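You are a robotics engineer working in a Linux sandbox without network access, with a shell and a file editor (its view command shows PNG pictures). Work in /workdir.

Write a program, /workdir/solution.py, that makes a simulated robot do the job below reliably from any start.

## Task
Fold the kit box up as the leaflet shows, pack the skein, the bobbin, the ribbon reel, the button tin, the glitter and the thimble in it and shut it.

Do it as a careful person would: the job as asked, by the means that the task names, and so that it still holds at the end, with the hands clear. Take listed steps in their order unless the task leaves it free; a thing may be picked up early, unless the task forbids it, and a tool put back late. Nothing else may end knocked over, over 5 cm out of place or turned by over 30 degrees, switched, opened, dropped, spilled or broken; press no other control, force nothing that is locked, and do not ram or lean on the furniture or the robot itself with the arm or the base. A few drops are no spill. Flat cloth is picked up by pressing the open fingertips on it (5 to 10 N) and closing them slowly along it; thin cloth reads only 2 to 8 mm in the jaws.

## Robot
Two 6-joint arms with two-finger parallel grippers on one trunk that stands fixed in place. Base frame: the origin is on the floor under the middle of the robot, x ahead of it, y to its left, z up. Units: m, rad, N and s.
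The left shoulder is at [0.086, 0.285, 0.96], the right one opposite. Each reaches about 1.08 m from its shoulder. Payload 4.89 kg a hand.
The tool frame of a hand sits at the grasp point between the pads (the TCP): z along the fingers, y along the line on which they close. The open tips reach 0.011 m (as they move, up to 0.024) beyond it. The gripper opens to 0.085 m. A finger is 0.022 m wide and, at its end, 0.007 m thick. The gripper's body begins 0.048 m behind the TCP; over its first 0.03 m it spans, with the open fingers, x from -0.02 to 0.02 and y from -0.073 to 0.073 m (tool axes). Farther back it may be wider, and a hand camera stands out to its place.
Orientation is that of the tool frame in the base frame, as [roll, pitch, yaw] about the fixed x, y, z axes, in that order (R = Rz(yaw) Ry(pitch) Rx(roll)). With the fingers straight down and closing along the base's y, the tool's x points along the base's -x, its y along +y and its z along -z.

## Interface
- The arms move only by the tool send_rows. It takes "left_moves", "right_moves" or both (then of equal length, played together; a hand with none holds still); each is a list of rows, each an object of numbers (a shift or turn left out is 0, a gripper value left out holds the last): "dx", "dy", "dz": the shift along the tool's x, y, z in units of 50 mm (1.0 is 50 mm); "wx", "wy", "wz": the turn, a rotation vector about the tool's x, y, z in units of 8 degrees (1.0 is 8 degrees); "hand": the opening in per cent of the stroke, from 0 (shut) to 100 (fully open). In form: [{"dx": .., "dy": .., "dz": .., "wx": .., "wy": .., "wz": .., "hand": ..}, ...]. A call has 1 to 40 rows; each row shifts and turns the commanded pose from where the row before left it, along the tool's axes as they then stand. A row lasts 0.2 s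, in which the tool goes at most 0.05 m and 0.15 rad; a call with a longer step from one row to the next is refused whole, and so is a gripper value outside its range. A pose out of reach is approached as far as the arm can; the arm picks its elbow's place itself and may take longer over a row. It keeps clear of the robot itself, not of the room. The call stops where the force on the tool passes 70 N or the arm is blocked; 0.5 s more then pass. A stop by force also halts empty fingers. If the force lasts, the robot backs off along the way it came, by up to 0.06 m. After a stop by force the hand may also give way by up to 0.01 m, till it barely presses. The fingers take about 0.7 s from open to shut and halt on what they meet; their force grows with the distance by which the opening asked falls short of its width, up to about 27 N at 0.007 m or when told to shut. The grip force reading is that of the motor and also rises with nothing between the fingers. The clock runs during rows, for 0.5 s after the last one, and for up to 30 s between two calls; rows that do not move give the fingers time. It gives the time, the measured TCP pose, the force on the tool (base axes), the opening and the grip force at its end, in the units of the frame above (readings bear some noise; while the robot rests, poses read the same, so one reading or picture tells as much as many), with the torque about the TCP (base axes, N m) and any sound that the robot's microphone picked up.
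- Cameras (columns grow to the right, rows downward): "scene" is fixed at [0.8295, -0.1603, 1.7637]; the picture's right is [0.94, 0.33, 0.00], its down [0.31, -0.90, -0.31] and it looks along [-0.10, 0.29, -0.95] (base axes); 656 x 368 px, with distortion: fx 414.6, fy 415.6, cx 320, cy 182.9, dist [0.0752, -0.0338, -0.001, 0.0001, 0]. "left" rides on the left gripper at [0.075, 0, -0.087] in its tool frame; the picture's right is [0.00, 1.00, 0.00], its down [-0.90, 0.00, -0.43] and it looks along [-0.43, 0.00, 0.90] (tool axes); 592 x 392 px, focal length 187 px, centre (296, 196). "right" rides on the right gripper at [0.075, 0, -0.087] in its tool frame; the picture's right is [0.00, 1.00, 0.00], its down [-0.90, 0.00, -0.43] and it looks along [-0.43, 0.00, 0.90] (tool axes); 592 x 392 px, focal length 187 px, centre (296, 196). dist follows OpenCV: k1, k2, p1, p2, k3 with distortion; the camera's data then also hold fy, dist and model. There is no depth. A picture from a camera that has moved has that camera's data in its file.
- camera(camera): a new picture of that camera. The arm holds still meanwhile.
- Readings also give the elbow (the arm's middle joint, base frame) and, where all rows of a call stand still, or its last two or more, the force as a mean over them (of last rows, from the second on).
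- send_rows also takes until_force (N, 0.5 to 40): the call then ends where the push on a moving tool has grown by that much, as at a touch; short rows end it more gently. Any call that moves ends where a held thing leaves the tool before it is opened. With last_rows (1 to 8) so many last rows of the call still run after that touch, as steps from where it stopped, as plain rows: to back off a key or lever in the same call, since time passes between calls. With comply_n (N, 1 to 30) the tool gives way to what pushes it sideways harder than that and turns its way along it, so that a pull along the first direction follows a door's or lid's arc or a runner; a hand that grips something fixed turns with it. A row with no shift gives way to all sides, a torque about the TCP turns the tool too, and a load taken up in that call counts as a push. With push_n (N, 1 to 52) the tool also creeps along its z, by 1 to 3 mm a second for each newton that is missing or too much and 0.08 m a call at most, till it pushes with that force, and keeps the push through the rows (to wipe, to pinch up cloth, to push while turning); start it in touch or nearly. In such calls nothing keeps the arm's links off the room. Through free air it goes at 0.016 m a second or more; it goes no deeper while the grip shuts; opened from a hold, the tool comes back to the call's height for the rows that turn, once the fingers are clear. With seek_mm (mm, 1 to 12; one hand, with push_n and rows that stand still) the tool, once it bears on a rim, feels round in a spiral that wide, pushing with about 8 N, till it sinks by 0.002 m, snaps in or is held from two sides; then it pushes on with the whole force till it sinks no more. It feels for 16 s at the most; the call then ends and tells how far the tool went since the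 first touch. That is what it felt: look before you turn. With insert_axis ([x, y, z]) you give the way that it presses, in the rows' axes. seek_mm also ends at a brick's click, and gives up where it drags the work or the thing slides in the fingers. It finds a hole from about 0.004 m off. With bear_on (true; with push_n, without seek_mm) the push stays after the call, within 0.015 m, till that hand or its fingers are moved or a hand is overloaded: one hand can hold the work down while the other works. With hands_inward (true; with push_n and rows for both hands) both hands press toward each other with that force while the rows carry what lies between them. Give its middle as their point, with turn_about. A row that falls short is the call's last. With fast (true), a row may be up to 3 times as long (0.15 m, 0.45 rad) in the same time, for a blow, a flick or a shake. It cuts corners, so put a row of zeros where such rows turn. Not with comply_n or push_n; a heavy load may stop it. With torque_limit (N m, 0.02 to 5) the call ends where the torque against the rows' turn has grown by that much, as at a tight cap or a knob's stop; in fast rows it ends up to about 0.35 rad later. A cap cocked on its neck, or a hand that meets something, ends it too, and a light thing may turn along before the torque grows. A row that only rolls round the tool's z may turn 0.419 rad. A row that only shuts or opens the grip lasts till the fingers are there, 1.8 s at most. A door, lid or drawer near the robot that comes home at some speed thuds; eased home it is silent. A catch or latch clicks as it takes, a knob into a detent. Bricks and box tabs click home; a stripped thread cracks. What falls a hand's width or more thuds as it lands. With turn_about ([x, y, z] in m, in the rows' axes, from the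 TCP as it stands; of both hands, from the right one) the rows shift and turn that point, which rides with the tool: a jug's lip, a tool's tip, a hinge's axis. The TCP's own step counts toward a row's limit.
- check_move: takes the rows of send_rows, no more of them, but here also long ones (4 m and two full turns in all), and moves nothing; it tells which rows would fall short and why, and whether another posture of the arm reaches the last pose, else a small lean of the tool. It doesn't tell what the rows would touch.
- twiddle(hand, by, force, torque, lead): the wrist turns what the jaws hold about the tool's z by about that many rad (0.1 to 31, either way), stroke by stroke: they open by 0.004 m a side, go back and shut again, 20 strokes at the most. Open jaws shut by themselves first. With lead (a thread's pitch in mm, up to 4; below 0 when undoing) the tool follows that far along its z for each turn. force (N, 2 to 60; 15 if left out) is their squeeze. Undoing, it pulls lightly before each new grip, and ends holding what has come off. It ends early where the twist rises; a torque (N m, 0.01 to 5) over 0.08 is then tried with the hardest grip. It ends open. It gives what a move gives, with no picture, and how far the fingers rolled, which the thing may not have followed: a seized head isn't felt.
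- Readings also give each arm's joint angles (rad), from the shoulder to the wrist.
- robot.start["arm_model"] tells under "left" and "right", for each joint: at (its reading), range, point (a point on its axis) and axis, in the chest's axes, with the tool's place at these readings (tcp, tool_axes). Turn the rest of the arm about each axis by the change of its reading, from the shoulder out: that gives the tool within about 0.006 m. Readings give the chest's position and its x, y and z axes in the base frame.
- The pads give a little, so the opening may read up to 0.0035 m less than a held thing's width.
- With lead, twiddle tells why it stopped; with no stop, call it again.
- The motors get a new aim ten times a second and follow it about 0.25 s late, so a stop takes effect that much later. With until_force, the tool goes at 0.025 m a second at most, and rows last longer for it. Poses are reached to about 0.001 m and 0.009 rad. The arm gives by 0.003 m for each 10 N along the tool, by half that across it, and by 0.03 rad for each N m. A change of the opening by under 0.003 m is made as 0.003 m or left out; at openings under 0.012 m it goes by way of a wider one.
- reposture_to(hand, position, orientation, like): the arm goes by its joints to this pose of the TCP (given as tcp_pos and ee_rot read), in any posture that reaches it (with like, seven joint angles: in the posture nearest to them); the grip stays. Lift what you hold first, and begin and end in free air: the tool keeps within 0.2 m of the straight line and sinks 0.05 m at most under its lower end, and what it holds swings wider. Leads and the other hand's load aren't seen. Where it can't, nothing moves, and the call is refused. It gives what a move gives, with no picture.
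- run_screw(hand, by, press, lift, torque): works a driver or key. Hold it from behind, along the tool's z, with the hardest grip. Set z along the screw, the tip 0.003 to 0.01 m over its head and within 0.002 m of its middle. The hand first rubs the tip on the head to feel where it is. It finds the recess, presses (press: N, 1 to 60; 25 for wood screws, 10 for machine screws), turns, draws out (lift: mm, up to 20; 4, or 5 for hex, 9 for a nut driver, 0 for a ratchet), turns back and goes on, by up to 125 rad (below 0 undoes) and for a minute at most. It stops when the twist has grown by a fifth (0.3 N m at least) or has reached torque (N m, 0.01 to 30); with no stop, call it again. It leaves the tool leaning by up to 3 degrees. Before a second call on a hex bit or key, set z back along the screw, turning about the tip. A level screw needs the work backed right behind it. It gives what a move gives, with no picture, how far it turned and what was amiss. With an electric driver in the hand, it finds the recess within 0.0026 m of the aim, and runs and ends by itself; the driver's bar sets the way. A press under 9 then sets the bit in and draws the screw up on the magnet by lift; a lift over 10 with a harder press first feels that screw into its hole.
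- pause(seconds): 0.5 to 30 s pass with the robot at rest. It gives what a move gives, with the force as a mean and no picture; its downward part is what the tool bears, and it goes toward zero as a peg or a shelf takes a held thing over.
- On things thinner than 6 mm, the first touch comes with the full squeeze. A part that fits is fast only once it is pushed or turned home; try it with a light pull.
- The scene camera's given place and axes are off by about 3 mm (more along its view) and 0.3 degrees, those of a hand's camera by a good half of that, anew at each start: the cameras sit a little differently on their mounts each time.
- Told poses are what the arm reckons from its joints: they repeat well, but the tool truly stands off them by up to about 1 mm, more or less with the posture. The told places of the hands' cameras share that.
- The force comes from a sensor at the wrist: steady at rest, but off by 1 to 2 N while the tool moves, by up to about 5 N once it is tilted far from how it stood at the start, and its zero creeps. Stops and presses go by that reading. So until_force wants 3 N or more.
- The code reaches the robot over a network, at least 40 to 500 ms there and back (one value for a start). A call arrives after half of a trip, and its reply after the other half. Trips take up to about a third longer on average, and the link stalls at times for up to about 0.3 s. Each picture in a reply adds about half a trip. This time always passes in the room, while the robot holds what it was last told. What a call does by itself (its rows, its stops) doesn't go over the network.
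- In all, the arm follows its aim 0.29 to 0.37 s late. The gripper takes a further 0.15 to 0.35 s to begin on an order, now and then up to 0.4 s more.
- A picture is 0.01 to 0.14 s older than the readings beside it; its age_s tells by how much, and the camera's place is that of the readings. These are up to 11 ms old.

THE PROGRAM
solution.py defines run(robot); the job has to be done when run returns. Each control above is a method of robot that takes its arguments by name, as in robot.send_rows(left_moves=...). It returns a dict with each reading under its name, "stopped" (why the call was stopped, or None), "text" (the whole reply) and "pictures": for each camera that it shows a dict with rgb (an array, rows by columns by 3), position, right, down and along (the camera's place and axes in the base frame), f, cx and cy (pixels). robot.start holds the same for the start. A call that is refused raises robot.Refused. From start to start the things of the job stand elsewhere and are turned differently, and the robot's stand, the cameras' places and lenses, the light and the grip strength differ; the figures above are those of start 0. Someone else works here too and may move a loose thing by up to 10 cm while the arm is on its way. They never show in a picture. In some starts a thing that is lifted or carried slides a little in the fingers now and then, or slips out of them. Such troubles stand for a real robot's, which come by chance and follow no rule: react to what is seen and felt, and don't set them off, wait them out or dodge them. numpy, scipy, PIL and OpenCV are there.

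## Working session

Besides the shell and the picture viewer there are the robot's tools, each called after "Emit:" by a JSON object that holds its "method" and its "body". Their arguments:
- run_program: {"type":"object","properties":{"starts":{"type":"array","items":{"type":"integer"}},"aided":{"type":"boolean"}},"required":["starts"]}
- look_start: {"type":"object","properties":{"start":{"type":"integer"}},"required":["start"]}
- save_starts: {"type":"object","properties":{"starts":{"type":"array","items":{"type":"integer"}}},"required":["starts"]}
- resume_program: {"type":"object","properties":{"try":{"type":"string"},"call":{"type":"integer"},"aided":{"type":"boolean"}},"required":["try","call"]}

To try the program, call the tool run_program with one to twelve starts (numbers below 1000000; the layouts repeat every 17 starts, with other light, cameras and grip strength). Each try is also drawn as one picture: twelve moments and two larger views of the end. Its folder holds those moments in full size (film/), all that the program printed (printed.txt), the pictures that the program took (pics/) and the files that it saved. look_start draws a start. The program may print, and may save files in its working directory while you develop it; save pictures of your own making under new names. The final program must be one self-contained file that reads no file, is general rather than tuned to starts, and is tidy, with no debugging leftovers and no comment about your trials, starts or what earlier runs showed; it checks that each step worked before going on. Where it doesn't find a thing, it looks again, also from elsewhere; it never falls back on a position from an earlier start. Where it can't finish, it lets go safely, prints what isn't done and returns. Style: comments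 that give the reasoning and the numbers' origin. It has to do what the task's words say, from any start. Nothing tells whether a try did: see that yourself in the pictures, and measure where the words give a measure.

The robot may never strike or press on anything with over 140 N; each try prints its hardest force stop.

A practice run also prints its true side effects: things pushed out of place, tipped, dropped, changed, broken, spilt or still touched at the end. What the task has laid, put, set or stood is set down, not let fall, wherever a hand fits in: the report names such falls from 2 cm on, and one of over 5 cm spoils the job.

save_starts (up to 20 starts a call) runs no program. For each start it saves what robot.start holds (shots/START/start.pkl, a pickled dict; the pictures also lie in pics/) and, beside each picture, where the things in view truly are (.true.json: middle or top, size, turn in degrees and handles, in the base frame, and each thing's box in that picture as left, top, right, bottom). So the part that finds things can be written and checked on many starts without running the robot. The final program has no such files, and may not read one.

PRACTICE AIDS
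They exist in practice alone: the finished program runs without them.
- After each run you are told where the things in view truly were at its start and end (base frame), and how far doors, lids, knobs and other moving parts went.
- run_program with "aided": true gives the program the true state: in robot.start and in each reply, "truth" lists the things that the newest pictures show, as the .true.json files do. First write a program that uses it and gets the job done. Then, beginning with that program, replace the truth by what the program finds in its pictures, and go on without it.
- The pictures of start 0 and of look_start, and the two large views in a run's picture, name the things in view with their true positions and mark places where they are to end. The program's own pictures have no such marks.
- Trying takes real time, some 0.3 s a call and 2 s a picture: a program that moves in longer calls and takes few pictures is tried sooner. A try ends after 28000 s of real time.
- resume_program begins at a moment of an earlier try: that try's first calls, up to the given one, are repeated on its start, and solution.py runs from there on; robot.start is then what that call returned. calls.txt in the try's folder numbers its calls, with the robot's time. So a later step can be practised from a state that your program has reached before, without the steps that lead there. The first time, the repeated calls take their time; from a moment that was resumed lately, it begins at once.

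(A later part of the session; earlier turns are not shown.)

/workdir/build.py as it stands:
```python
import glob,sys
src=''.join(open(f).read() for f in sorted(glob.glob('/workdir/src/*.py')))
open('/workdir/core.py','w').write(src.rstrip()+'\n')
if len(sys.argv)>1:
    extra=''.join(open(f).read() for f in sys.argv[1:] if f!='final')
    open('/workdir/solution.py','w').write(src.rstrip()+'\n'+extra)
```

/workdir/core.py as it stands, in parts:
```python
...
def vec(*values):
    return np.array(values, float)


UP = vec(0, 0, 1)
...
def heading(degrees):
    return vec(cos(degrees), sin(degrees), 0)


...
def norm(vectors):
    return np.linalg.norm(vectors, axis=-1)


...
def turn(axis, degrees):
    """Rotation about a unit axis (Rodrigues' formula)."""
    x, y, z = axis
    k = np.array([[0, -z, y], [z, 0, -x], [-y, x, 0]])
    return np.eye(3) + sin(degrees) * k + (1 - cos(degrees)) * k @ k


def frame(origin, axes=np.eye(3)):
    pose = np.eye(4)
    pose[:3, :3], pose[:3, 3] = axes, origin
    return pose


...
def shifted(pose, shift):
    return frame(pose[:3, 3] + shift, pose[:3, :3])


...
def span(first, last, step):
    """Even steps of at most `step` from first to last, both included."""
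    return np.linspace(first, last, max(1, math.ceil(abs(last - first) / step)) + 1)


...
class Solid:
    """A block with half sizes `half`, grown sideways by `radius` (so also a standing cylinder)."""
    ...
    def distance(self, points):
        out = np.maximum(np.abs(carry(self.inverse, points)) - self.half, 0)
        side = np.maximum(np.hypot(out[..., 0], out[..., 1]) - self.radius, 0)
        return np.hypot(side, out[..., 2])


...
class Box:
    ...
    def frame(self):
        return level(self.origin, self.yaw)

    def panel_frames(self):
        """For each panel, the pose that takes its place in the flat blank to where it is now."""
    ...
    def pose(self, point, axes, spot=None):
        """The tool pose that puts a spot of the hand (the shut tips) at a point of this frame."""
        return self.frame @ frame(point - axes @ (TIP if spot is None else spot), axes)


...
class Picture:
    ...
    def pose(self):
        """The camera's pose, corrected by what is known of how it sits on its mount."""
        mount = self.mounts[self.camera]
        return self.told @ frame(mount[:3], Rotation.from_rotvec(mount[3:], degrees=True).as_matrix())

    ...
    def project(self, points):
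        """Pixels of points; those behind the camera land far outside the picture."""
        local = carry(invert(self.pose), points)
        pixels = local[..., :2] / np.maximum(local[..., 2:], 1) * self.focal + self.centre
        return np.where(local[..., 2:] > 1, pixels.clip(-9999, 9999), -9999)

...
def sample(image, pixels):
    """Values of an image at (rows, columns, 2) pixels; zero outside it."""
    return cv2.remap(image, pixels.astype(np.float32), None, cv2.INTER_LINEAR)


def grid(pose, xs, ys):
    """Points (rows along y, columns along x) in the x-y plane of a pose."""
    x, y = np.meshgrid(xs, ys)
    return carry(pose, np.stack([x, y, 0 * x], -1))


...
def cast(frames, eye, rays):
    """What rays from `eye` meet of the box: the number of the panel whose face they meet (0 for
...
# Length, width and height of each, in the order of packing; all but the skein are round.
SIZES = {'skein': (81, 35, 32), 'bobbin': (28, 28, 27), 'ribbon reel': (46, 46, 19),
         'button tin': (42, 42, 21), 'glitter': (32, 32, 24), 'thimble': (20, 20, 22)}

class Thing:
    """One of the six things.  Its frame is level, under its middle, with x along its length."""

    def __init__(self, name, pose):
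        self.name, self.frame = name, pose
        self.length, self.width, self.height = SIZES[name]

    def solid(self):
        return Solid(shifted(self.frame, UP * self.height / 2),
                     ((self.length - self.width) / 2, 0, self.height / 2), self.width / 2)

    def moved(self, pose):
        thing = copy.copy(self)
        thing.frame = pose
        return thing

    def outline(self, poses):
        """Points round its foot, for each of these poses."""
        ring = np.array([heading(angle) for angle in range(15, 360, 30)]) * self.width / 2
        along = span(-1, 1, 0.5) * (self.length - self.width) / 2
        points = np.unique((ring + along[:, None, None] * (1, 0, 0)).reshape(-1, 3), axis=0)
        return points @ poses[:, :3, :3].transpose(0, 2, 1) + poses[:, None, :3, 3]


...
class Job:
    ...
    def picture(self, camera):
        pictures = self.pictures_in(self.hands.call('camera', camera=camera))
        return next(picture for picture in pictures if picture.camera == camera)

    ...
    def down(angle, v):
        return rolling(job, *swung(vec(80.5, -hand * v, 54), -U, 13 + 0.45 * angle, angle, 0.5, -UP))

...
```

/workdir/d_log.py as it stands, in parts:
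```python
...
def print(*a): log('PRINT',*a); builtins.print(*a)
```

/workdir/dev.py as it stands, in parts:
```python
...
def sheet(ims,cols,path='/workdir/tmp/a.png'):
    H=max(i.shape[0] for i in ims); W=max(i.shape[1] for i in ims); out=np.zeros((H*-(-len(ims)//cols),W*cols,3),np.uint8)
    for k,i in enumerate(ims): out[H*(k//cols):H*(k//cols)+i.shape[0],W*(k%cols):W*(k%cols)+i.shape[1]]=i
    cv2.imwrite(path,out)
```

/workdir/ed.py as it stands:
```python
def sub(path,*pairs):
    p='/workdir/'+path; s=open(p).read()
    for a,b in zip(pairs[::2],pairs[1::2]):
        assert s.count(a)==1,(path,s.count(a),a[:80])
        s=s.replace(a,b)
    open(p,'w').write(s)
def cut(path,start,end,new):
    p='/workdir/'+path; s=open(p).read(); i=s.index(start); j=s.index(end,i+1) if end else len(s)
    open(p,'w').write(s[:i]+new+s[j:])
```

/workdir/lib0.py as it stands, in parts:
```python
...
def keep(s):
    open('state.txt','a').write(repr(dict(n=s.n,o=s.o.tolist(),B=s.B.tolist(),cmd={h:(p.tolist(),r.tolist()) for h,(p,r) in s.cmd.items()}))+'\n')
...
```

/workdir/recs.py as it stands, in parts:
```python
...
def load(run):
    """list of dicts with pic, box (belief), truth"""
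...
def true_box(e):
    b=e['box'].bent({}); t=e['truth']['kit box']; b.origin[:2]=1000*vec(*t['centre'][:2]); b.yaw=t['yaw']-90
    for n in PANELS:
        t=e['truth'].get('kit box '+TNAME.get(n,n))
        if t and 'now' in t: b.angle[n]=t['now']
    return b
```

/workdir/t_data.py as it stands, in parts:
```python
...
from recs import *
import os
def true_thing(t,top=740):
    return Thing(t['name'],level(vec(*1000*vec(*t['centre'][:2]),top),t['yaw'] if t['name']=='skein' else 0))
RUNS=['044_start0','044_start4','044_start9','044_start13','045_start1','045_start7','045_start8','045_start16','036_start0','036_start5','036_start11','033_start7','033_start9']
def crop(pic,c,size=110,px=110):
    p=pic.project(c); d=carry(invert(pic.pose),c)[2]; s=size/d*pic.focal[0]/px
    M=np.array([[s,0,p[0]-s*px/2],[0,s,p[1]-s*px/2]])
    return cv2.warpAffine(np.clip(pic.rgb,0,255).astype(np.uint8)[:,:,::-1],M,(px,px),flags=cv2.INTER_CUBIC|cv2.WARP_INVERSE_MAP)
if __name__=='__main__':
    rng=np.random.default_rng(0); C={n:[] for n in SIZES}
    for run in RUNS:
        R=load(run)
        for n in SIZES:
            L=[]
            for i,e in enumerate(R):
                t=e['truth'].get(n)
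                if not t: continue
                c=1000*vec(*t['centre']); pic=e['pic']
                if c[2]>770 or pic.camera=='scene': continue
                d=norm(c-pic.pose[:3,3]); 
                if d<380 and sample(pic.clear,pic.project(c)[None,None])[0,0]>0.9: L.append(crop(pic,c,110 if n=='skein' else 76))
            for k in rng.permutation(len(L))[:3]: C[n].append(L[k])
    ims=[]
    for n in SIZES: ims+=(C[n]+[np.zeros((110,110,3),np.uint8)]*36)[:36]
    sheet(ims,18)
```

View /workdir/tmp/a.png

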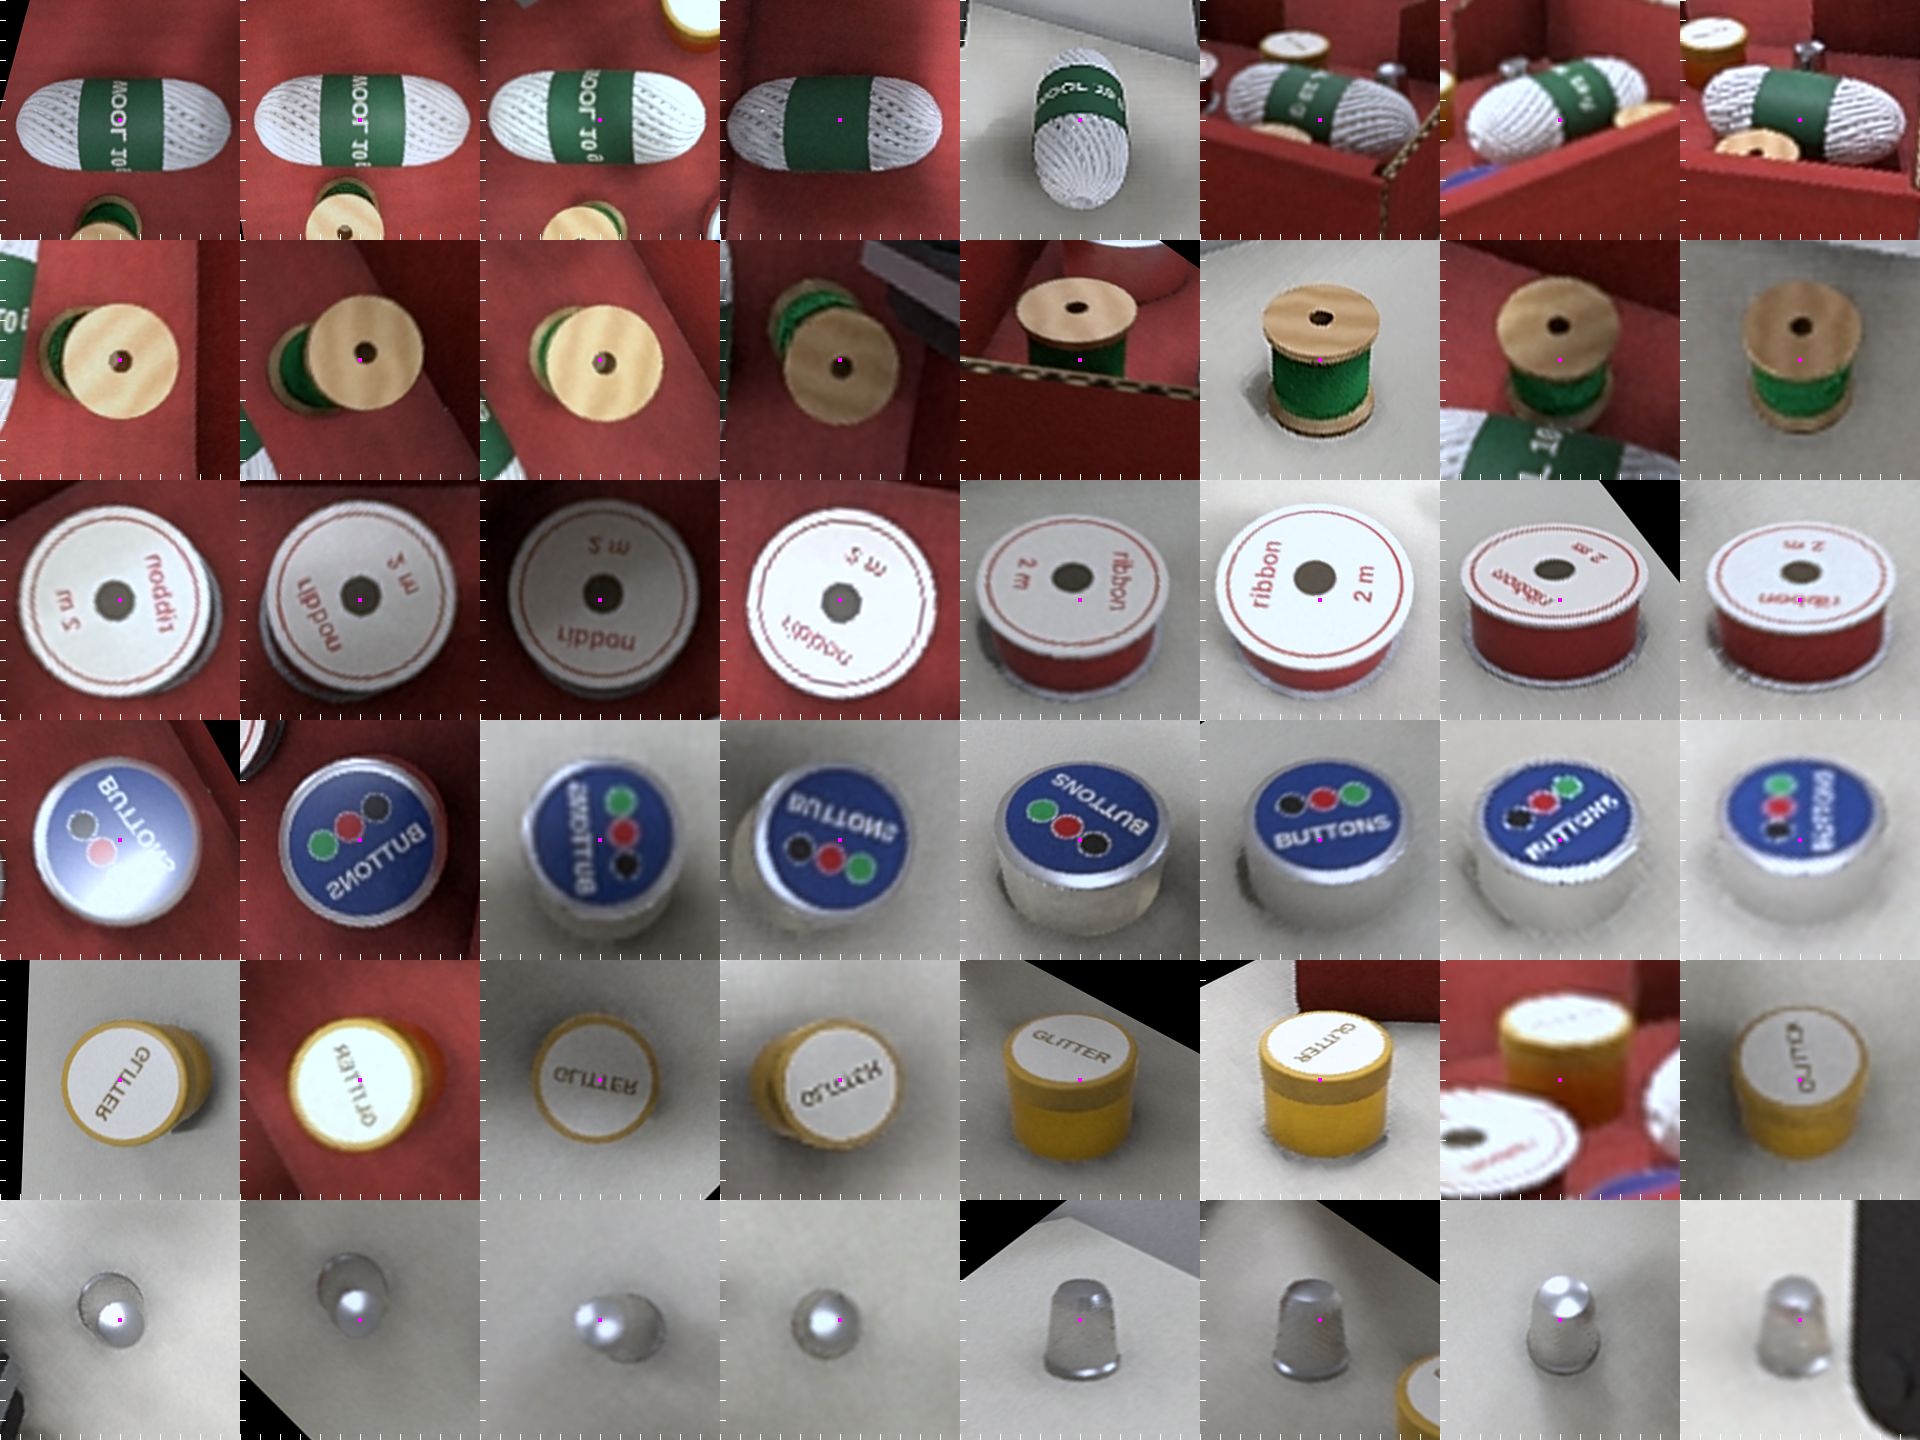

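```bash
cd /workdir && export OMP_NUM_THREADS=1 OPENBLAS_NUM_THREADS=1 && cp src/g_things.py tmp/g_things_old.py && cat > src/g_things.py <<'E'
# ---------------------------------------------------------------------------------------------
# The six things
# ---------------------------------------------------------------------------------------------

# Paints, read off close pictures: red, green and blue, and the share of the ground's colour that
# a shiny face mirrors.
WHITE, WOOL, BAND = (230, 230, 235, 0), (205, 205, 220, 0), (65, 115, 90, 0)
WOOD, THREAD, HOLE = (220, 180, 130, 0), (20, 95, 35, 0), (70, 62, 55, 0)
RIBBON, PRINT, BLUE = (125, 35, 40, 0), (220, 170, 175, 0), (85, 105, 185, 0)
GOLD, SILVER, MIRROR = (185, 140, 45, 0), (180, 180, 198, 0), (0, 0, 0, 0.8)

# Each thing is round about one axis.  Its profile lists rims along that axis: how far along, the
# radius, and the paint of the band that leads to it.  They stand in the order of packing.
PROFILES = {
    'skein': [(0, 3, WOOL), (3, 8, WOOL), (11, 14, WOOL), (25, 17, WOOL), (56, 17.5, BAND),
              (70, 14, WOOL), (78, 8, WOOL), (81, 3, WOOL)],
    'bobbin': [(0, 3, HOLE), (0, 14, WOOD), (2.5, 14, WOOD), (2.5, 12, WOOD), (24.5, 12, THREAD),
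               (24.5, 14, WOOD), (27, 14, WOOD), (27, 3, WOOD), (27, 0, HOLE)],
    'ribbon reel': [(0, 23, WHITE), (1, 21, WHITE), (18, 21, RIBBON), (19, 23, WHITE),
                    (19, 21.5, WHITE), (19, 19.5, PRINT), (19, 5, WHITE), (19, 0, HOLE)],
    'button tin': [(0, 20, SILVER), (19, 21, MIRROR), (21, 20.5, SILVER), (21, 18, SILVER),
                   (21, 0, BLUE)],
    'glitter': [(0, 15.5, GOLD), (24, 16, GOLD), (24, 13.5, GOLD), (24, 0, WHITE)],
    'thimble': [(0, 10, MIRROR), (17, 7, MIRROR), (21, 5, SILVER), (22, 3, SILVER), (22, 0, WHITE)]}
E
cat >> src/g_things.py <<'E'
SIZES = {'skein': (81, 35, 32), 'bobbin': (28, 28, 27), 'ribbon reel': (46, 46, 19),
         'button tin': (42, 42, 21), 'glitter': (32, 32, 24), 'thimble': (20, 20, 22)}


class Thing:
    """One of the six things.  Its frame is level, under its middle, with x along its length.
    `tip` is the angle of its axis from upright: 90 if it lies along x, 180 if upside down."""

    def __init__(self, name, pose, tip=0):
        self.name, self.frame, self.tip = name, pose, 90 if name == 'skein' else tip
        self.length, self.width, self.height = SIZES[name]
        if name != 'skein' and tip == 90:
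            self.length, self.height = max(self.height, self.width + 1), self.width

    def middle(self):
        return self.frame[:3, 3] + UP * self.height / 2

    def solid(self):
        return Solid(shifted(self.frame, UP * self.height / 2),
                     ((self.length - self.width) / 2, 0, self.height / 2), self.width / 2)

    def moved(self, pose):
        thing = copy.copy(self)
        thing.frame = pose
        return thing

    def outline(self, poses):
        """Points round its foot, for each of these poses."""
        along = span(-1, 1, 0.5) * (self.length - self.width) / 2
        points = np.unique((RING[1::2] * self.width / 2 + along[:, None, None] * (1, 0, 0)).reshape(-1, 3), axis=0)
        return points @ poses[:, :3, :3].transpose(0, 2, 1) + poses[:, None, :3, 3]

    def drawn(self, eye, cell):
        """Its paints as seen from `eye` on the level through its middle, at `cell` a pixel, and
        which pixels it covers.  Its middle is the picture's."""
        heights, radii, paints = zip(*PROFILES[self.name])
        heights = vec(*heights) - heights[-1] / 2
        axes = self.frame[:3, :3] @ turn((0, 1, 0), self.tip)
        rims = (vec(*radii)[:, None, None] * RING + heights[:, None, None] * UP) @ axes.T
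        eye = eye - self.middle()
        flat = (eye + (rims - eye) * eye[2] / (eye[2] - rims[..., 2:]))[..., :2] / cell
        half = math.ceil(np.abs(flat).max() + 8 / cell)
        image = np.zeros((2 * half + 1, 2 * half + 1, 4), np.float32) + GROUND
        covered = np.zeros(image.shape[:2], np.uint8)
        # Bands far from the eye are painted first, and of those on one face the outer ones.
        bands = [(max(i - 1, 0), i) for i in range(len(paints))]
        for a, b in sorted(bands, key=lambda band: (-abs(heights[list(band)].mean() - eye @ axes[:, 2]),
                                                    -radii[band[0]] - radii[band[1]])):
            hull = cv2.convexHull(np.round(16 * (flat[[a, b]].reshape(-1, 2) + half)).astype(np.int32))
            cv2.fillConvexPoly(image, hull, paints[b], shift=4)
            cv2.fillConvexPoly(covered, hull, 1, shift=4)
        return image, covered


RING = np.array([heading(angle) for angle in range(0, 360, 15)])
GROUND = np.float32((0, 0, 0, 1))


E
cat > t_m.py <<'E'
from t_data import *
def plan_view(picture, box, middle, half, cell):
    offsets=np.arange(-half,half+1)*cell
    points=grid(frame(middle),offsets,offsets); pixels=picture.project(points)
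    return sample(picture.rgb,pixels), sample(picture.clear,pixels)
FLOOR=4
def likeness(thing,picture,box,far,cell):
    eye=picture.pose[:3,3]
    paints,covered=thing.drawn(eye,cell)
    half=len(covered)//2
    view,seen=plan_view(picture,box,thing.middle(),half+far,cell)
    pixel=norm(eye-thing.middle())/picture.focal[0]
    view=np.where(seen[...,None]>0.9,view,np.median(view[seen>0.9],axis=0) if (seen>0.9).any() else 0).astype(np.float32)
    view=cv2.GaussianBlur(view,(0,0),1/cell)
    paints=cv2.GaussianBlur(paints,(0,0),math.hypot(1,0.8*pixel)/cell)
    k=2*round((4+pixel)/cell)+1
    window=cv2.dilate(covered,cv2.getStructuringElement(cv2.MORPH_ELLIPSE,(k,k))).astype(np.float32)
    ground=paints[...,3]*window; ground/=np.linalg.norm(ground)
    own=paints[...,:3]*window[...,None]; own-=ground[...,None]*np.tensordot(ground,own,2); own/=np.linalg.norm(own)
    def over(image,kernel): return cv2.filter2D(image,-1,kernel)[half:-half,half:-half]
    n=window.sum()
    energy=over((view**2).sum(2),window)
    plain=energy-(over(view,window)**2).sum(2)/n
    left=energy-(over(view,ground)**2).sum(2)-cv2.matchTemplate(view,own,cv2.TM_CCORR).clip(0)**2
    return (plain-left)/(plain+3*n*FLOOR**2), over(seen,window)/n
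def cases():
    for run in RUNS:
        for i,e in enumerate(load(run)):
            pic=e['pic']; b=e['box']
            if b is None: continue
            for n in SIZES:
                t=e['truth'].get(n)
                if not t: continue
                c=1000*vec(*t['centre']); d=c-pic.pose[:3,3]; el=np.degrees(np.arcsin(-d[2]/norm(d)))
                if c[2]>760 or el<35 or norm(d)/pic.focal[0]>3: continue
                th=true_thing(t); o=th.outline(th.frame[None])[0]
                if sample(pic.clear,pic.project(np.stack([o,o+th.height*UP]))).mean()<0.9: continue
                if 'kit box' in e['truth']: b=true_box(e)
                if (cast(b.panel_frames(),pic.pose[:3,3],(d/norm(d))[None])[0][0] not in (0,1)): continue
                yield run,i,e,th,el,norm(d)/pic.focal[0],b
if __name__=='__main__':
    C=[(run,i,dict(pic=e['pic'],truth=e['truth']),th,el,px,b) for run,i,e,th,el,px,b in cases()]
    rng=np.random.default_rng(0); keep=[]
    for n in SIZES:
        L=[c for c in C if c[3].name==n]; L.sort(key=lambda c:c[5]+rng.uniform(0,2.5)); keep+=L[:130]
    pickle.dump(keep,open('tmp/cases.pkl','wb')); print(len(C),len(keep))
E
python build.py && time python t_m.py && ls -la tmp/cases.pkl
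```

```text
bash:  7565 Killed                     python t_m.py

real	1m5.144s
user	0m15.044s
sys	0m23.038s
```

```bash
cd /workdir && export OMP_NUM_THREADS=1 OPENBLAS_NUM_THREADS=1 && free -m | head -2 && python - <<'E'
import re
s=open('t_m.py').read()
i=s.index("if __name__")
s=s[:i]+'''def slim(p):
    q=copy.copy(p); q.rgb=np.clip(p.rgb,0,255).astype(np.uint8); q.clear=p.clear.astype(np.uint8); del q.redness,q.excess; return q
def fat(p):
    q=copy.copy(p); q.rgb=p.rgb.astype(np.float32); q.clear=p.clear.astype(np.float32); return q
if __name__=='__main__':
    rng=np.random.default_rng(0); keep=[]; P={}
    for run,i,e,th,el,px,b in cases():
        if (run,i) not in P: P[run,i]=slim(e['pic']) if rng.uniform()<(1 if px<1.1 else 0.3 if i>9 else 0.6) else None
        if P[run,i]: keep.append((run,i,P[run,i],e['truth'],th,el,px,b))
    pickle.dump(keep,open('tmp/cases.pkl','wb')); print(len(keep))
'''
open('t_m.py','w').write(s)
E
time python t_m.py && ls -la tmp/cases.pkl
```

```text
               total        used        free      shared  buff/cache   available
Mem:            3984         267        3799          13          81        3716
445
-rw-r--r-- 1 agent agent 157898078 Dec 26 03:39 tmp/cases.pkl
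real	0m15.831s
user	0m15.100s
sys	0m0.806s
```

```bash
cd /workdir && export OMP_NUM_THREADS=1 OPENBLAS_NUM_THREADS=1 && cat > t_m2.py <<'E'
from t_m import *
import t_m
C=pickle.load(open('tmp/cases.pkl','rb'))
res={n:[] for n in SIZES}; conf={(a,b):[] for a in SIZES for b in SIZES}; t0=time.time()
for k,(run,i,p,truth,th,el,px,b) in enumerate(C):
    pic=fat(p); far=40; cell=1.5
    s,seen=likeness(th,pic,b,far,cell); s=s*(seen>0.75)
    off=(np.arange(-far,far+1))*cell; X,Y=np.meshgrid(off,off); near=np.hypot(X,Y)<10
    j=np.argmax(np.where(near,s,-1)); 
    away=np.ones_like(near)
    for n,t in truth.items():
        if n in SIZES: away&=true_thing(t).solid().distance(th.middle()*(1,1,0)+np.stack([X,Y,0*X+745],-1))>14
    inbox=norm(th.frame[:2,3]-b.origin[:2])<100
    res[th.name].append((s.flat[j],np.hypot(X.flat[j],Y.flat[j]),np.where(away,s,0).max(),px,el,inbox,k))
    for n in SIZES:
        if n!=th.name:
            o=Thing(n,th.frame); s,seen=likeness(o,pic,b,10,cell); conf[th.name,n].append((s*(seen>0.75)).max())
print(time.time()-t0)
for n,r in res.items():
    r=np.array(r)
    for ib in (0,1):
        q=r[r[:,5]==ib]
        if len(q): print(f'{n:12}',ib,len(q),'score',np.percentile(q[:,0],[0,10,50,90]),'err',np.percentile(q[:,1],[50,90,100]),'false',np.percentile(q[:,2],[50,90,100]),'worst',q[q[:,0].argsort()[:3],6].astype(int))
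for a in SIZES: print(f'{a:12}',[f'{np.median(conf[a,b]):.2f}/{np.max(conf[a,b]):.2f}' if a!=b else '---' for b in SIZES])
pickle.dump(res,open('tmp/res.pkl','wb'))
E
python t_m2.py
```

```text
17.01919913291931
skein        0 35 score [0.32 0.56 0.76 0.83] err [1.5  3.21 4.74] false [0.   0.15 0.39] worst [118 200 440]
skein        1 32 score [0.57 0.71 0.81 0.87] err [1.81 4.69 6.18] false [0.23 0.37 0.45] worst [142 127 213]
bobbin       0 52 score [-0.1   0.55  0.79  0.89] err [1.5  3.35 4.74] false [0.   0.   0.37] worst [318 405 113]
bobbin       1 25 score [0.37 0.54 0.75 0.85] err [3.35 5.14 6.71] false [0.03 0.13 0.18] worst [ 62 157 248]
ribbon reel  0 54 score [0.39 0.57 0.8  0.87] err [1.5  3.35 4.5 ] false [0.   0.04 0.27] worst [109 416 274]
ribbon reel  1 22 score [0.79 0.83 0.86 0.9 ] err [2.12 3.35 4.24] false [0.07 0.14 0.16] worst [144 231  51]
button tin   0 59 score [-0.98  0.26  0.56  0.69] err [1.5  4.55 9.49] false [0.   0.16 0.3 ] worst [356  93 136]
button tin   1 18 score [0.14 0.25 0.52 0.6 ] err [2.12 3.7  4.74] false [0.05 0.15 0.18] worst [250  64 159]
glitter      0 68 score [0.1  0.55 0.73 0.8 ] err [1.5  3.11 4.74] false [0.   0.16 0.33] worst [125 317 414]
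glitter      1 12 score [0.72 0.75 0.8  0.92] err [1.81 4.15 4.74] false [0.08 0.12 0.16] worst [251  65  59]
thimble      0 61 score [0.09 0.38 0.54 0.66] err [2.12 3.35 9.49] false [0.16 0.35 0.59] worst [ 28  30 206]
thimble      1 7 score [0.19 0.34 0.54 0.64] err [1.5  5.39 6.36] false [0.23 0.37 0.38] worst [ 60 161  78]
skein        ['---', '0.14/0.43', '0.16/0.61', '0.22/0.50', '0.21/0.46', '0.31/0.47']
bobbin       ['-0.15/0.35', '---', '0.02/0.36', '-0.18/0.32', '0.38/0.81', '0.39/0.56']
ribbon reel  ['-1.01/-0.00', '0.10/0.36', '---', '0.03/0.59', '0.20/0.35', '0.41/0.50']
button tin   ['0.04/0.47', '-0.23/0.11', '0.07/0.56', '---', '-0.14/0.46', '0.23/0.71']
glitter      ['-1.13/0.05', '0.28/0.81', '0.11/0.40', '-0.27/0.21', '---', '0.47/0.55']
thimble      ['-1.61/0.38', '-1.11/0.10', '-0.48/0.11', '-1.06/0.12', '-0.82/0.11', '---']
```

```bash
cd /workdir && export OMP_NUM_THREADS=1 OPENBLAS_NUM_THREADS=1 && cat > t_m3.py <<'E'
from t_m import *
C=pickle.load(open('tmp/cases.pkl','rb')); res=pickle.load(open('tmp/res.pkl','rb')); ims=[]
for n,r in res.items():
    r=np.array(r)
    for row in list(r[r[:,0].argsort()[:6]])+list(r[(-r[:,2]).argsort()[:2]])+list(r[(-r[:,1]).argsort()[:1]]):
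        run,i,p,truth,th,el,px,b=C[int(row[6])]; pic=fat(p)
        v,seen=plan_view(pic,b,th.middle(),100,0.7)
        v=np.clip(v,0,255); v[seen<0.5,2]+=50
        im=np.clip(v,0,255).astype(np.uint8)[:,:,::-1].copy(); im[99:102,99:102]=(255,0,255)
        cv2.putText(im,f'{int(row[6])} {row[0]:.2f} f{row[2]:.2f} e{row[1]:.0f} p{px:.1f}',(2,12),0,0.42,(0,255,255),1); ims.append(im)
sheet(ims,9)
E
python t_m3.py
```

```text
(no output)
```

View /workdir/tmp/a.png

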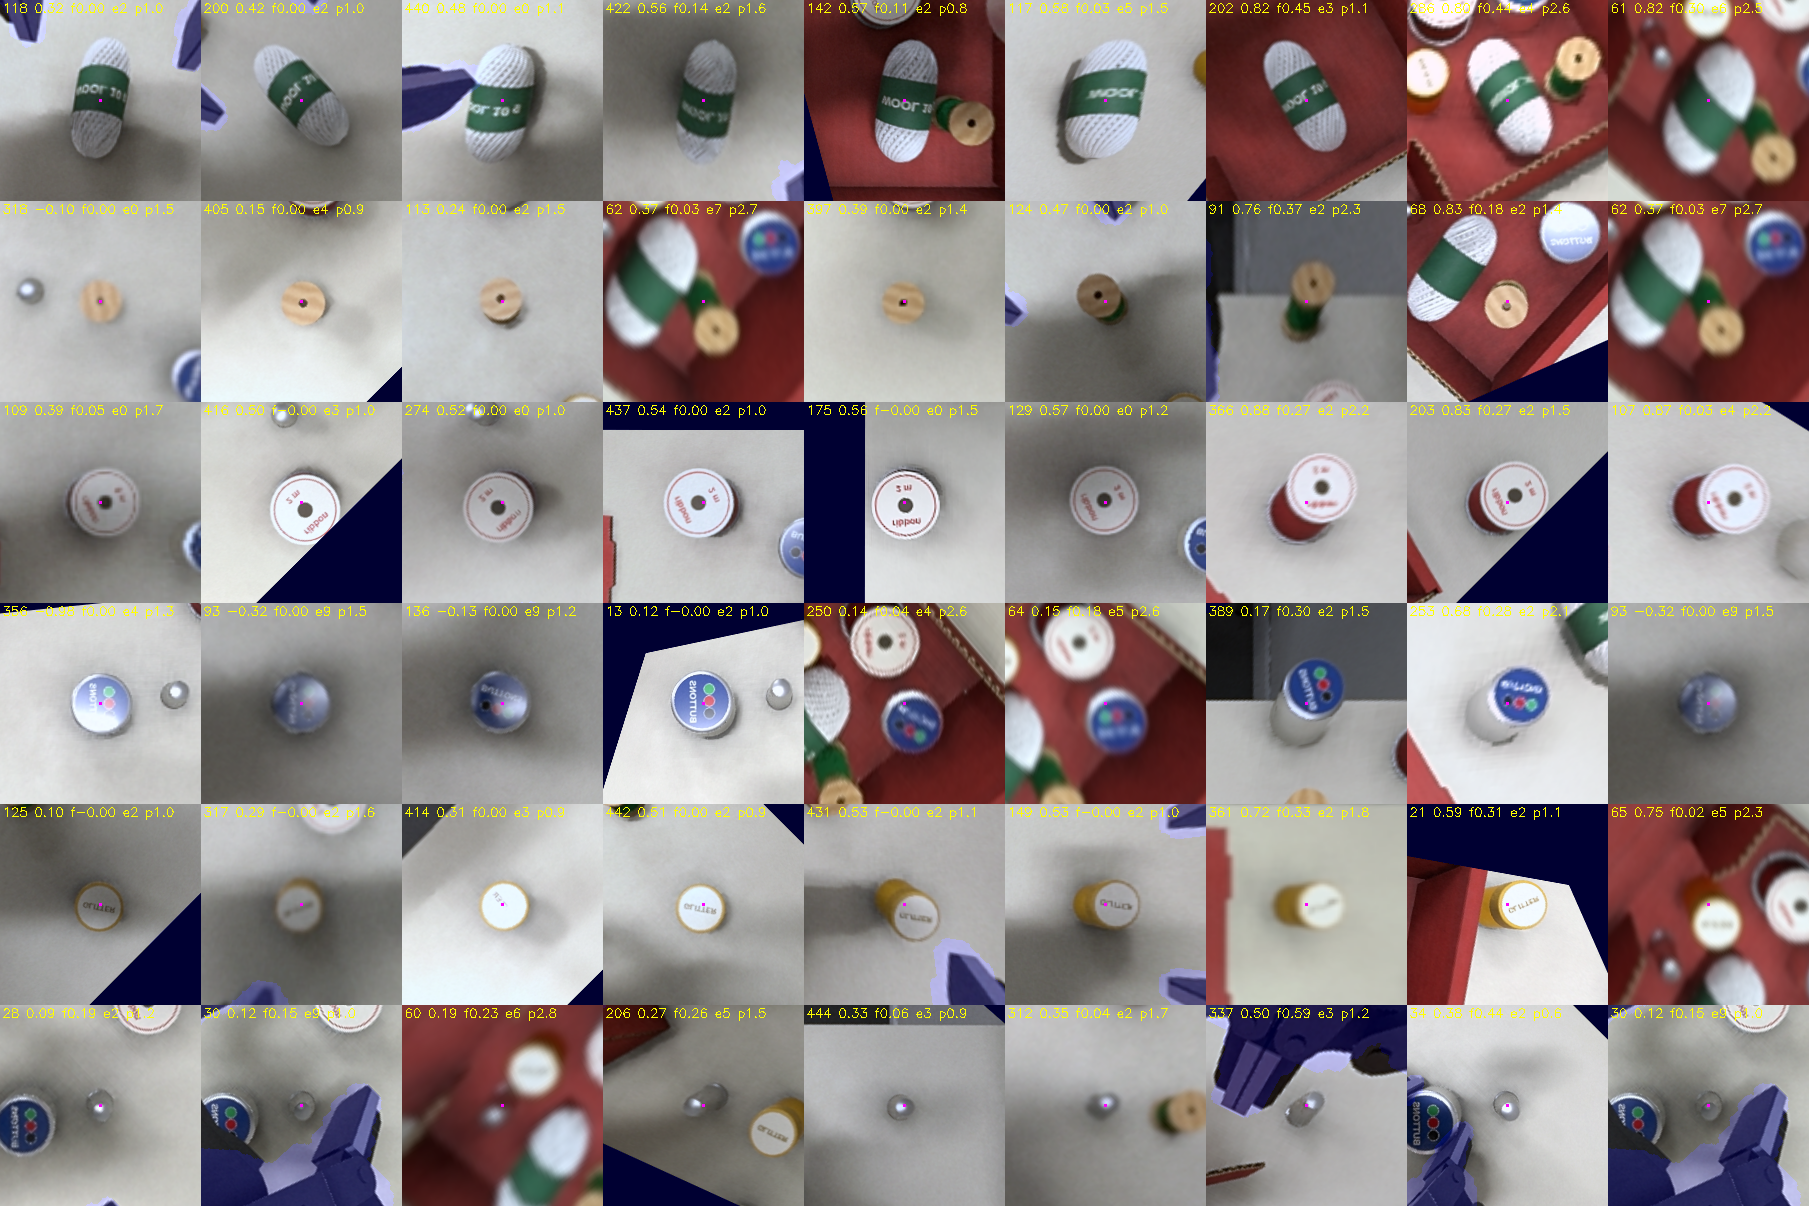

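```bash
cd /workdir && export OMP_NUM_THREADS=1 OPENBLAS_NUM_THREADS=1 && python - <<'E'
s=open('t_m.py').read()
i=s.index("FLOOR=4"); j=s.index("def cases")
s=s[:i]+'''import os
FLOOR=float(os.environ.get('FL',2)); LUM=float(os.environ.get('LUM',0.4)); SLOPE=int(os.environ.get('SL',1)); RINGW=float(os.environ.get('RW',4)); BL=float(os.environ.get('BL',1))
TONE=(np.eye(3)-(1-LUM)/3).astype(np.float32)
def likeness(thing,picture,box,far,cell):
    eye=picture.pose[:3,3]
    paints,covered=thing.drawn(eye,cell)
    half=len(covered)//2
    view,seen=plan_view(picture,box,thing.middle(),half+far,cell)
    pixel=norm(eye-thing.middle())/picture.focal[0]
    view=np.where(seen[...,None]>0.9,view,np.median(view[seen>0.9],axis=0) if (seen>0.9).any() else 0).astype(np.float32)
    view=cv2.GaussianBlur(view@TONE,(0,0),BL/cell)
    paints=cv2.GaussianBlur(paints,(0,0),math.hypot(BL,0.8*pixel)/cell)
    k=2*round((RINGW+pixel)/cell)+1
    window=cv2.dilate(covered,cv2.getStructuringElement(cv2.MORPH_ELLIPSE,(k,k))).astype(np.float32)
    slopes=[np.repeat(s[...,None],3,2) for s in np.indices(window.shape)-half][:2*SLOPE]
    def explained(parts):
        basis,r=np.linalg.qr(np.stack([(part*window[...,None]).ravel() for part in parts],1))
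        basis=(basis*np.sign(np.diag(r))).T.reshape(-1,*window.shape,3).astype(np.float32)
        return np.array([cv2.matchTemplate(view,b,cv2.TM_CCORR) for b in basis])
    def over(image,kernel): return cv2.filter2D(image,-1,kernel)[half:-half,half:-half]
    n=window.sum()
    energy=over((view**2).sum(2),window)
    plain=energy-(explained([*np.eye(3),*slopes])**2).sum(0)
    fit=explained([*paints[None,...,3:]*np.eye(3)[:,None,None],*slopes,paints[...,:3]@TONE]); fit[-1]=fit[-1].clip(0)
    left=energy-(fit**2).sum(0)
    return (plain-left)/(plain+3*n*FLOOR**2), over(seen,window)/n
'''+s[j:]
open('t_m.py','w').write(s)
E
(LUM=0.4 SL=1 FL=2 python t_m2.py > tmp/o1 &  LUM=0.25 SL=0 FL=1.5 python t_m2.py > tmp/o2; wait); cat tmp/o1 tmp/o2
```

```text
40.85599756240845
skein        0 35 score [0.65 0.73 0.79 0.83] err [1.5  2.12 3.35] false [0.   0.   0.12] worst [429 440 422]
skein        1 32 score [0.71 0.76 0.82 0.87] err [1.5  4.47 4.74] false [0.   0.   0.07] worst [127 142 106]
bobbin       0 52 score [0.1  0.66 0.8  0.86] err [1.5  3.35 4.74] false [0.   0.   0.12] worst [113 318 405]
bobbin       1 25 score [0.1  0.47 0.72 0.8 ] err [3.   5.14 6.71] false [0.   0.   0.05] worst [128 242  62]
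ribbon reel  0 54 score [0.17 0.48 0.65 0.72] err [2.12 3.35 4.5 ] false [0.   0.01 0.2 ] worst [309 303 437]
ribbon reel  1 22 score [0.74 0.76 0.81 0.87] err [1.5  3.35 3.35] false [0.   0.05 0.07] worst [245  51  63]
button tin   0 59 score [-190.36    0.22    0.55    0.69] err [ 1.5   3.35 84.85] false [0.   0.   0.31] worst [ 93 136 356]
button tin   1 18 score [0.05 0.19 0.62 0.76] err [1.81 3.7  4.74] false [0. 0. 0.] worst [ 70  76 284]
glitter      0 68 score [-0.4   0.14  0.57  0.74] err [1.5  3.   3.35] false [0. 0. 0.] worst [414 365 116]
glitter      1 12 score [0.62 0.65 0.74 0.89] err [1.81 3.35 4.24] false [0. 0. 0.] worst [ 59 251  50]
thimble      0 61 score [0.09 0.4  0.51 0.65] err [2.12 4.5  9.49] false [0.06 0.33 0.53] worst [ 30 410 233]
thimble      1 7 score [0.49 0.5  0.59 0.67] err [3.   5.25 6.36] false [0.09 0.13 0.14] worst [ 60  78 161]
skein        ['---', '-0.08/0.12', '0.14/0.54', '-0.06/0.16', '-0.02/0.25', '0.21/0.36']
bobbin       ['-0.46/-0.00', '---', '-0.33/-0.00', '-0.95/-0.00', '-0.24/0.33', '0.19/0.44']
ribbon reel  ['-1.04/-0.00', '-0.95/-0.00', '---', '-1.24/-0.00', '-0.44/0.14', '0.27/0.35']
button tin   ['-0.11/0.19', '-1.40/-0.00', '-0.25/0.60', '---', '-1.01/0.17', '0.10/0.54']
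glitter      ['-1.10/-0.00', '-0.57/0.54', '-0.11/0.36', '-1.53/-0.00', '---', '0.24/0.39']
thimble      ['-1.84/0.19', '-4.68/-0.00', '-0.81/-0.00', '-5.20/-0.00', '-3.36/-0.00', '---']
27.99383854866028
skein        0 35 score [0.32 0.54 0.67 0.77] err [1.5  2.86 3.35] false [0.   0.   0.03] worst [118 200 440]
skein        1 32 score [0.6  0.7  0.78 0.85] err [1.5  4.69 4.74] false [0. 0. 0.] worst [142 127 102]
bobbin       0 52 score [0.14 0.58 0.78 0.85] err [1.5  3.35 4.74] false [0. 0. 0.] worst [113 318 405]
bobbin       1 25 score [-0.12  0.34  0.65  0.79] err [3.   5.87 6.71] false [0.  0.  0.1] worst [128 242  62]
ribbon reel  0 54 score [-0.1   0.24  0.51  0.67] err [1.81 3.35 4.5 ] false [0.   0.22 0.41] worst [309 303 437]
ribbon reel  1 22 score [0.63 0.66 0.74 0.82] err [2.12 3.35 3.35] false [0.   0.03 0.15] worst [245  63  43]
button tin   0 59 score [-0.77  0.27  0.57  0.7 ] err [ 1.5   3.07 84.85] false [0.   0.   0.29] worst [ 93 136 356]
button tin   1 18 score [0.   0.21 0.66 0.82] err [2.12 3.7  4.74] false [0. 0. 0.] worst [ 70  76 284]
glitter      0 68 score [-0.9  -0.1   0.54  0.75] err [1.5  3.11 9.49] false [0.   0.   0.04] worst [414 116 442]
glitter      1 12 score [0.53 0.58 0.7  0.82] err [1.81 4.15 4.74] false [0. 0. 0.] worst [ 59 251  50]
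thimble      0 61 score [-0.02  0.32  0.46  0.6 ] err [2.12 3.35 9.49] false [0.06 0.26 0.58] worst [ 30  28 206]
thimble      1 7 score [0.26 0.34 0.62 0.7 ] err [3.  5.7 7.5] false [0.08 0.11 0.12] worst [78 60 72]
skein        ['---', '-0.25/0.05', '0.02/0.50', '-0.22/0.07', '-0.20/0.21', '0.15/0.33']
bobbin       ['-0.61/-0.00', '---', '-0.42/-0.00', '-1.10/-0.00', '-0.42/-0.00', '0.14/0.39']
ribbon reel  ['-1.46/-0.00', '-1.33/-0.00', '---', '-1.80/-0.00', '-0.72/0.09', '0.31/0.44']
button tin   ['-0.25/0.04', '-1.34/-0.00', '-0.32/0.62', '---', '-0.91/0.16', '0.05/0.38']
glitter      ['-1.13/-0.00', '-0.48/0.30', '0.03/0.36', '-1.53/-0.00', '---', '0.28/0.41']
thimble      ['-1.57/0.16', '-5.69/-0.00', '-0.88/0.19', '-6.27/-0.00', '-4.05/-0.00', '---']
```

```bash
cd /workdir && export OMP_NUM_THREADS=1 OPENBLAS_NUM_THREADS=1 && cat > e.py <<'E'
from ed import *
cut('src/g_things.py','    def drawn(','RING = ','''    def drawn(self, eye, cell):
        """Its paints as seen from `eye` on the level through its middle, at `cell` a pixel.  Its
        middle is the picture's."""
        heights, radii, paints = zip(*PROFILES[self.name])
        heights = vec(*heights) - heights[-1] / 2
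        axes = self.frame[:3, :3] @ turn((0, 1, 0), self.tip)
        rims = (vec(*radii)[:, None, None] * RING + heights[:, None, None] * UP) @ axes.T
        eye = eye - self.middle()
        flat = (eye + (rims - eye) * eye[2] / (eye[2] - rims[..., 2:]))[..., :2] / cell
        size = 2 * math.ceil(np.abs(flat).max() + 8 / cell) + 1
        # Painted three times too large, for smooth edges.  Bands far from the eye come first, and
        # of those on one face the outer ones.
        image = np.full((3 * size, 3 * size, 4), GROUND)
        corners = np.round(16 * (3 * flat + 1.5 * size - 0.5)).astype(np.int32)
        bands = [[max(i - 1, 0), i] for i in range(len(paints))]
        for band in sorted(bands, key=lambda band: (-abs(heights[band].mean() - eye @ axes[:, 2]),
                                                    -radii[band[0]] - radii[band[1]])):
            cv2.fillConvexPoly(image, cv2.convexHull(corners[band].reshape(-1, 2)), paints[band[1]], shift=4)
        return cv2.resize(image, (size, size), interpolation=cv2.INTER_AREA)


''')
E
python e.py && python build.py && sed -i 's/paints,covered=thing.drawn(eye,cell)/paints=thing.drawn(eye,cell); covered=(paints[...,3]<0.95).astype(np.uint8)/' t_m.py && cat > t_paint.py <<'E'
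from t_m import *
C=pickle.load(open('tmp/cases.pkl','rb'))
names={v:k for k,v in vars(core).items() if isinstance(v,tuple) and len(v)==4 and k.isupper() and all(isinstance(x,(int,float)) for x in v)}
out={}
for run,i,p,truth,th,el,px,b in C:
    if px>1.7: continue
    pic=fat(p); s,seen=likeness(th,pic,b,8,1); j=np.unravel_index(s.argmax(),s.shape)
    if seen[j]<0.95: continue
    th=th.moved(shifted(th.frame,vec(j[1]-8,j[0]-8,0))); prof=PROFILES[th.name]; eye=pic.pose[:3,3]
    kinds=sorted({r[2] for r in prof}); maps=[]
    for kd in kinds:
        PROFILES[th.name]=[(a,r,(1,0,0,0) if c==kd else (0,0,0,0)) for a,r,c in prof]; d=th.drawn(eye,1); maps.append(d[...,0])
    PROFILES[th.name]=prof; maps.append(d[...,3]); w=cv2.dilate((d[...,3]<0.9).astype(np.uint8),np.ones((11,11)))>0
    A=np.stack([cv2.GaussianBlur(m,(0,0),0.8*px)[w] for m in maps],1); v=plan_view(pic,b,th.middle(),len(d)//2,1)[0][w]
    x=np.linalg.lstsq(A,v,rcond=None)[0]; inbox=norm(th.frame[:2,3]-b.origin[:2])<100
    for kd,c,a in zip(kinds,x,A.sum(0)):
        if a>12: out.setdefault((th.name,names[kd],inbox),[]).append(c*200/(x[-1].mean() if not inbox else x[-1][0]*1.25))
for k,v in sorted(out.items()): print(k,len(v),np.median(v,0).round(),np.percentile(np.mean(v,1),[10,90]).round())
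E
python t_paint.py
```

```text
('bobbin', 'HOLE', np.False_) 26 [92. 66. 37.] [45. 90.]
('bobbin', 'HOLE', np.True_) 17 [124.  98.  60.] [ 67. 139.]
('bobbin', 'THREAD', np.False_) 22 [18. 54. 21.] [-13.  76.]
('bobbin', 'THREAD', np.True_) 17 [16. 64. 28.] [-9. 63.]
('bobbin', 'WOOD', np.False_) 26 [214. 177. 133.] [162. 189.]
('bobbin', 'WOOD', np.True_) 17 [291. 243. 192.] [210. 281.]
('button tin', 'BLUE', np.False_) 30 [ 99. 116. 176.] [116. 174.]
('button tin', 'BLUE', np.True_) 7 [165. 192. 291.] [186. 332.]
('button tin', 'MIRROR', np.False_) 24 [171. 167. 160.] [113. 214.]
('button tin', 'MIRROR', np.True_) 4 [142.  54.  45.] [-50.  96.]
('button tin', 'SILVER', np.False_) 30 [228. 235. 251.] [216. 275.]
('button tin', 'SILVER', np.True_) 7 [327. 339. 380.] [294. 415.]
('glitter', 'GOLD', np.False_) 39 [186. 156.  88.] [118. 195.]
('glitter', 'GOLD', np.True_) 6 [331. 260. 170.] [157. 322.]
('glitter', 'WHITE', np.False_) 39 [267. 272. 278.] [234. 314.]
('glitter', 'WHITE', np.True_) 6 [385. 378. 371.] [310. 426.]
('ribbon reel', 'HOLE', np.False_) 28 [104. 100.  92.] [ 84. 111.]
('ribbon reel', 'HOLE', np.True_) 11 [141. 130. 124.] [117. 152.]
('ribbon reel', 'PRINT', np.False_) 28 [251. 225. 232.] [222. 254.]
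('ribbon reel', 'PRINT', np.True_) 11 [329. 305. 307.] [300. 372.]
('ribbon reel', 'RIBBON', np.False_) 22 [69. 35. 34.] [21. 66.]
('ribbon reel', 'RIBBON', np.True_) 7 [159. 151. 155.] [ 29. 337.]
('ribbon reel', 'WHITE', np.False_) 28 [268. 264. 272.] [251. 289.]
('ribbon reel', 'WHITE', np.True_) 11 [372. 377. 389.] [326. 418.]
('skein', 'BAND', np.False_) 25 [ 86. 124. 107.] [ 84. 116.]
('skein', 'BAND', np.True_) 22 [ 79. 119.  98.] [ 79. 114.]
('skein', 'WOOL', np.False_) 25 [252. 260. 280.] [232. 273.]
('skein', 'WOOL', np.True_) 22 [273. 283. 304.] [253. 308.]
('thimble', 'MIRROR', np.False_) 39 [146. 146. 141.] [127. 165.]
('thimble', 'MIRROR', np.True_) 3 [154.  52.  49.] [ 70. 104.]
('thimble', 'SILVER', np.False_) 39 [161. 162. 170.] [151. 208.]
('thimble', 'SILVER', np.True_) 3 [243. 214. 231.] [203. 235.]
('thimble', 'WHITE', np.False_) 39 [262. 275. 290.] [139. 337.]
('thimble', 'WHITE', np.True_) 3 [248. 233. 246.] [232. 251.]
```

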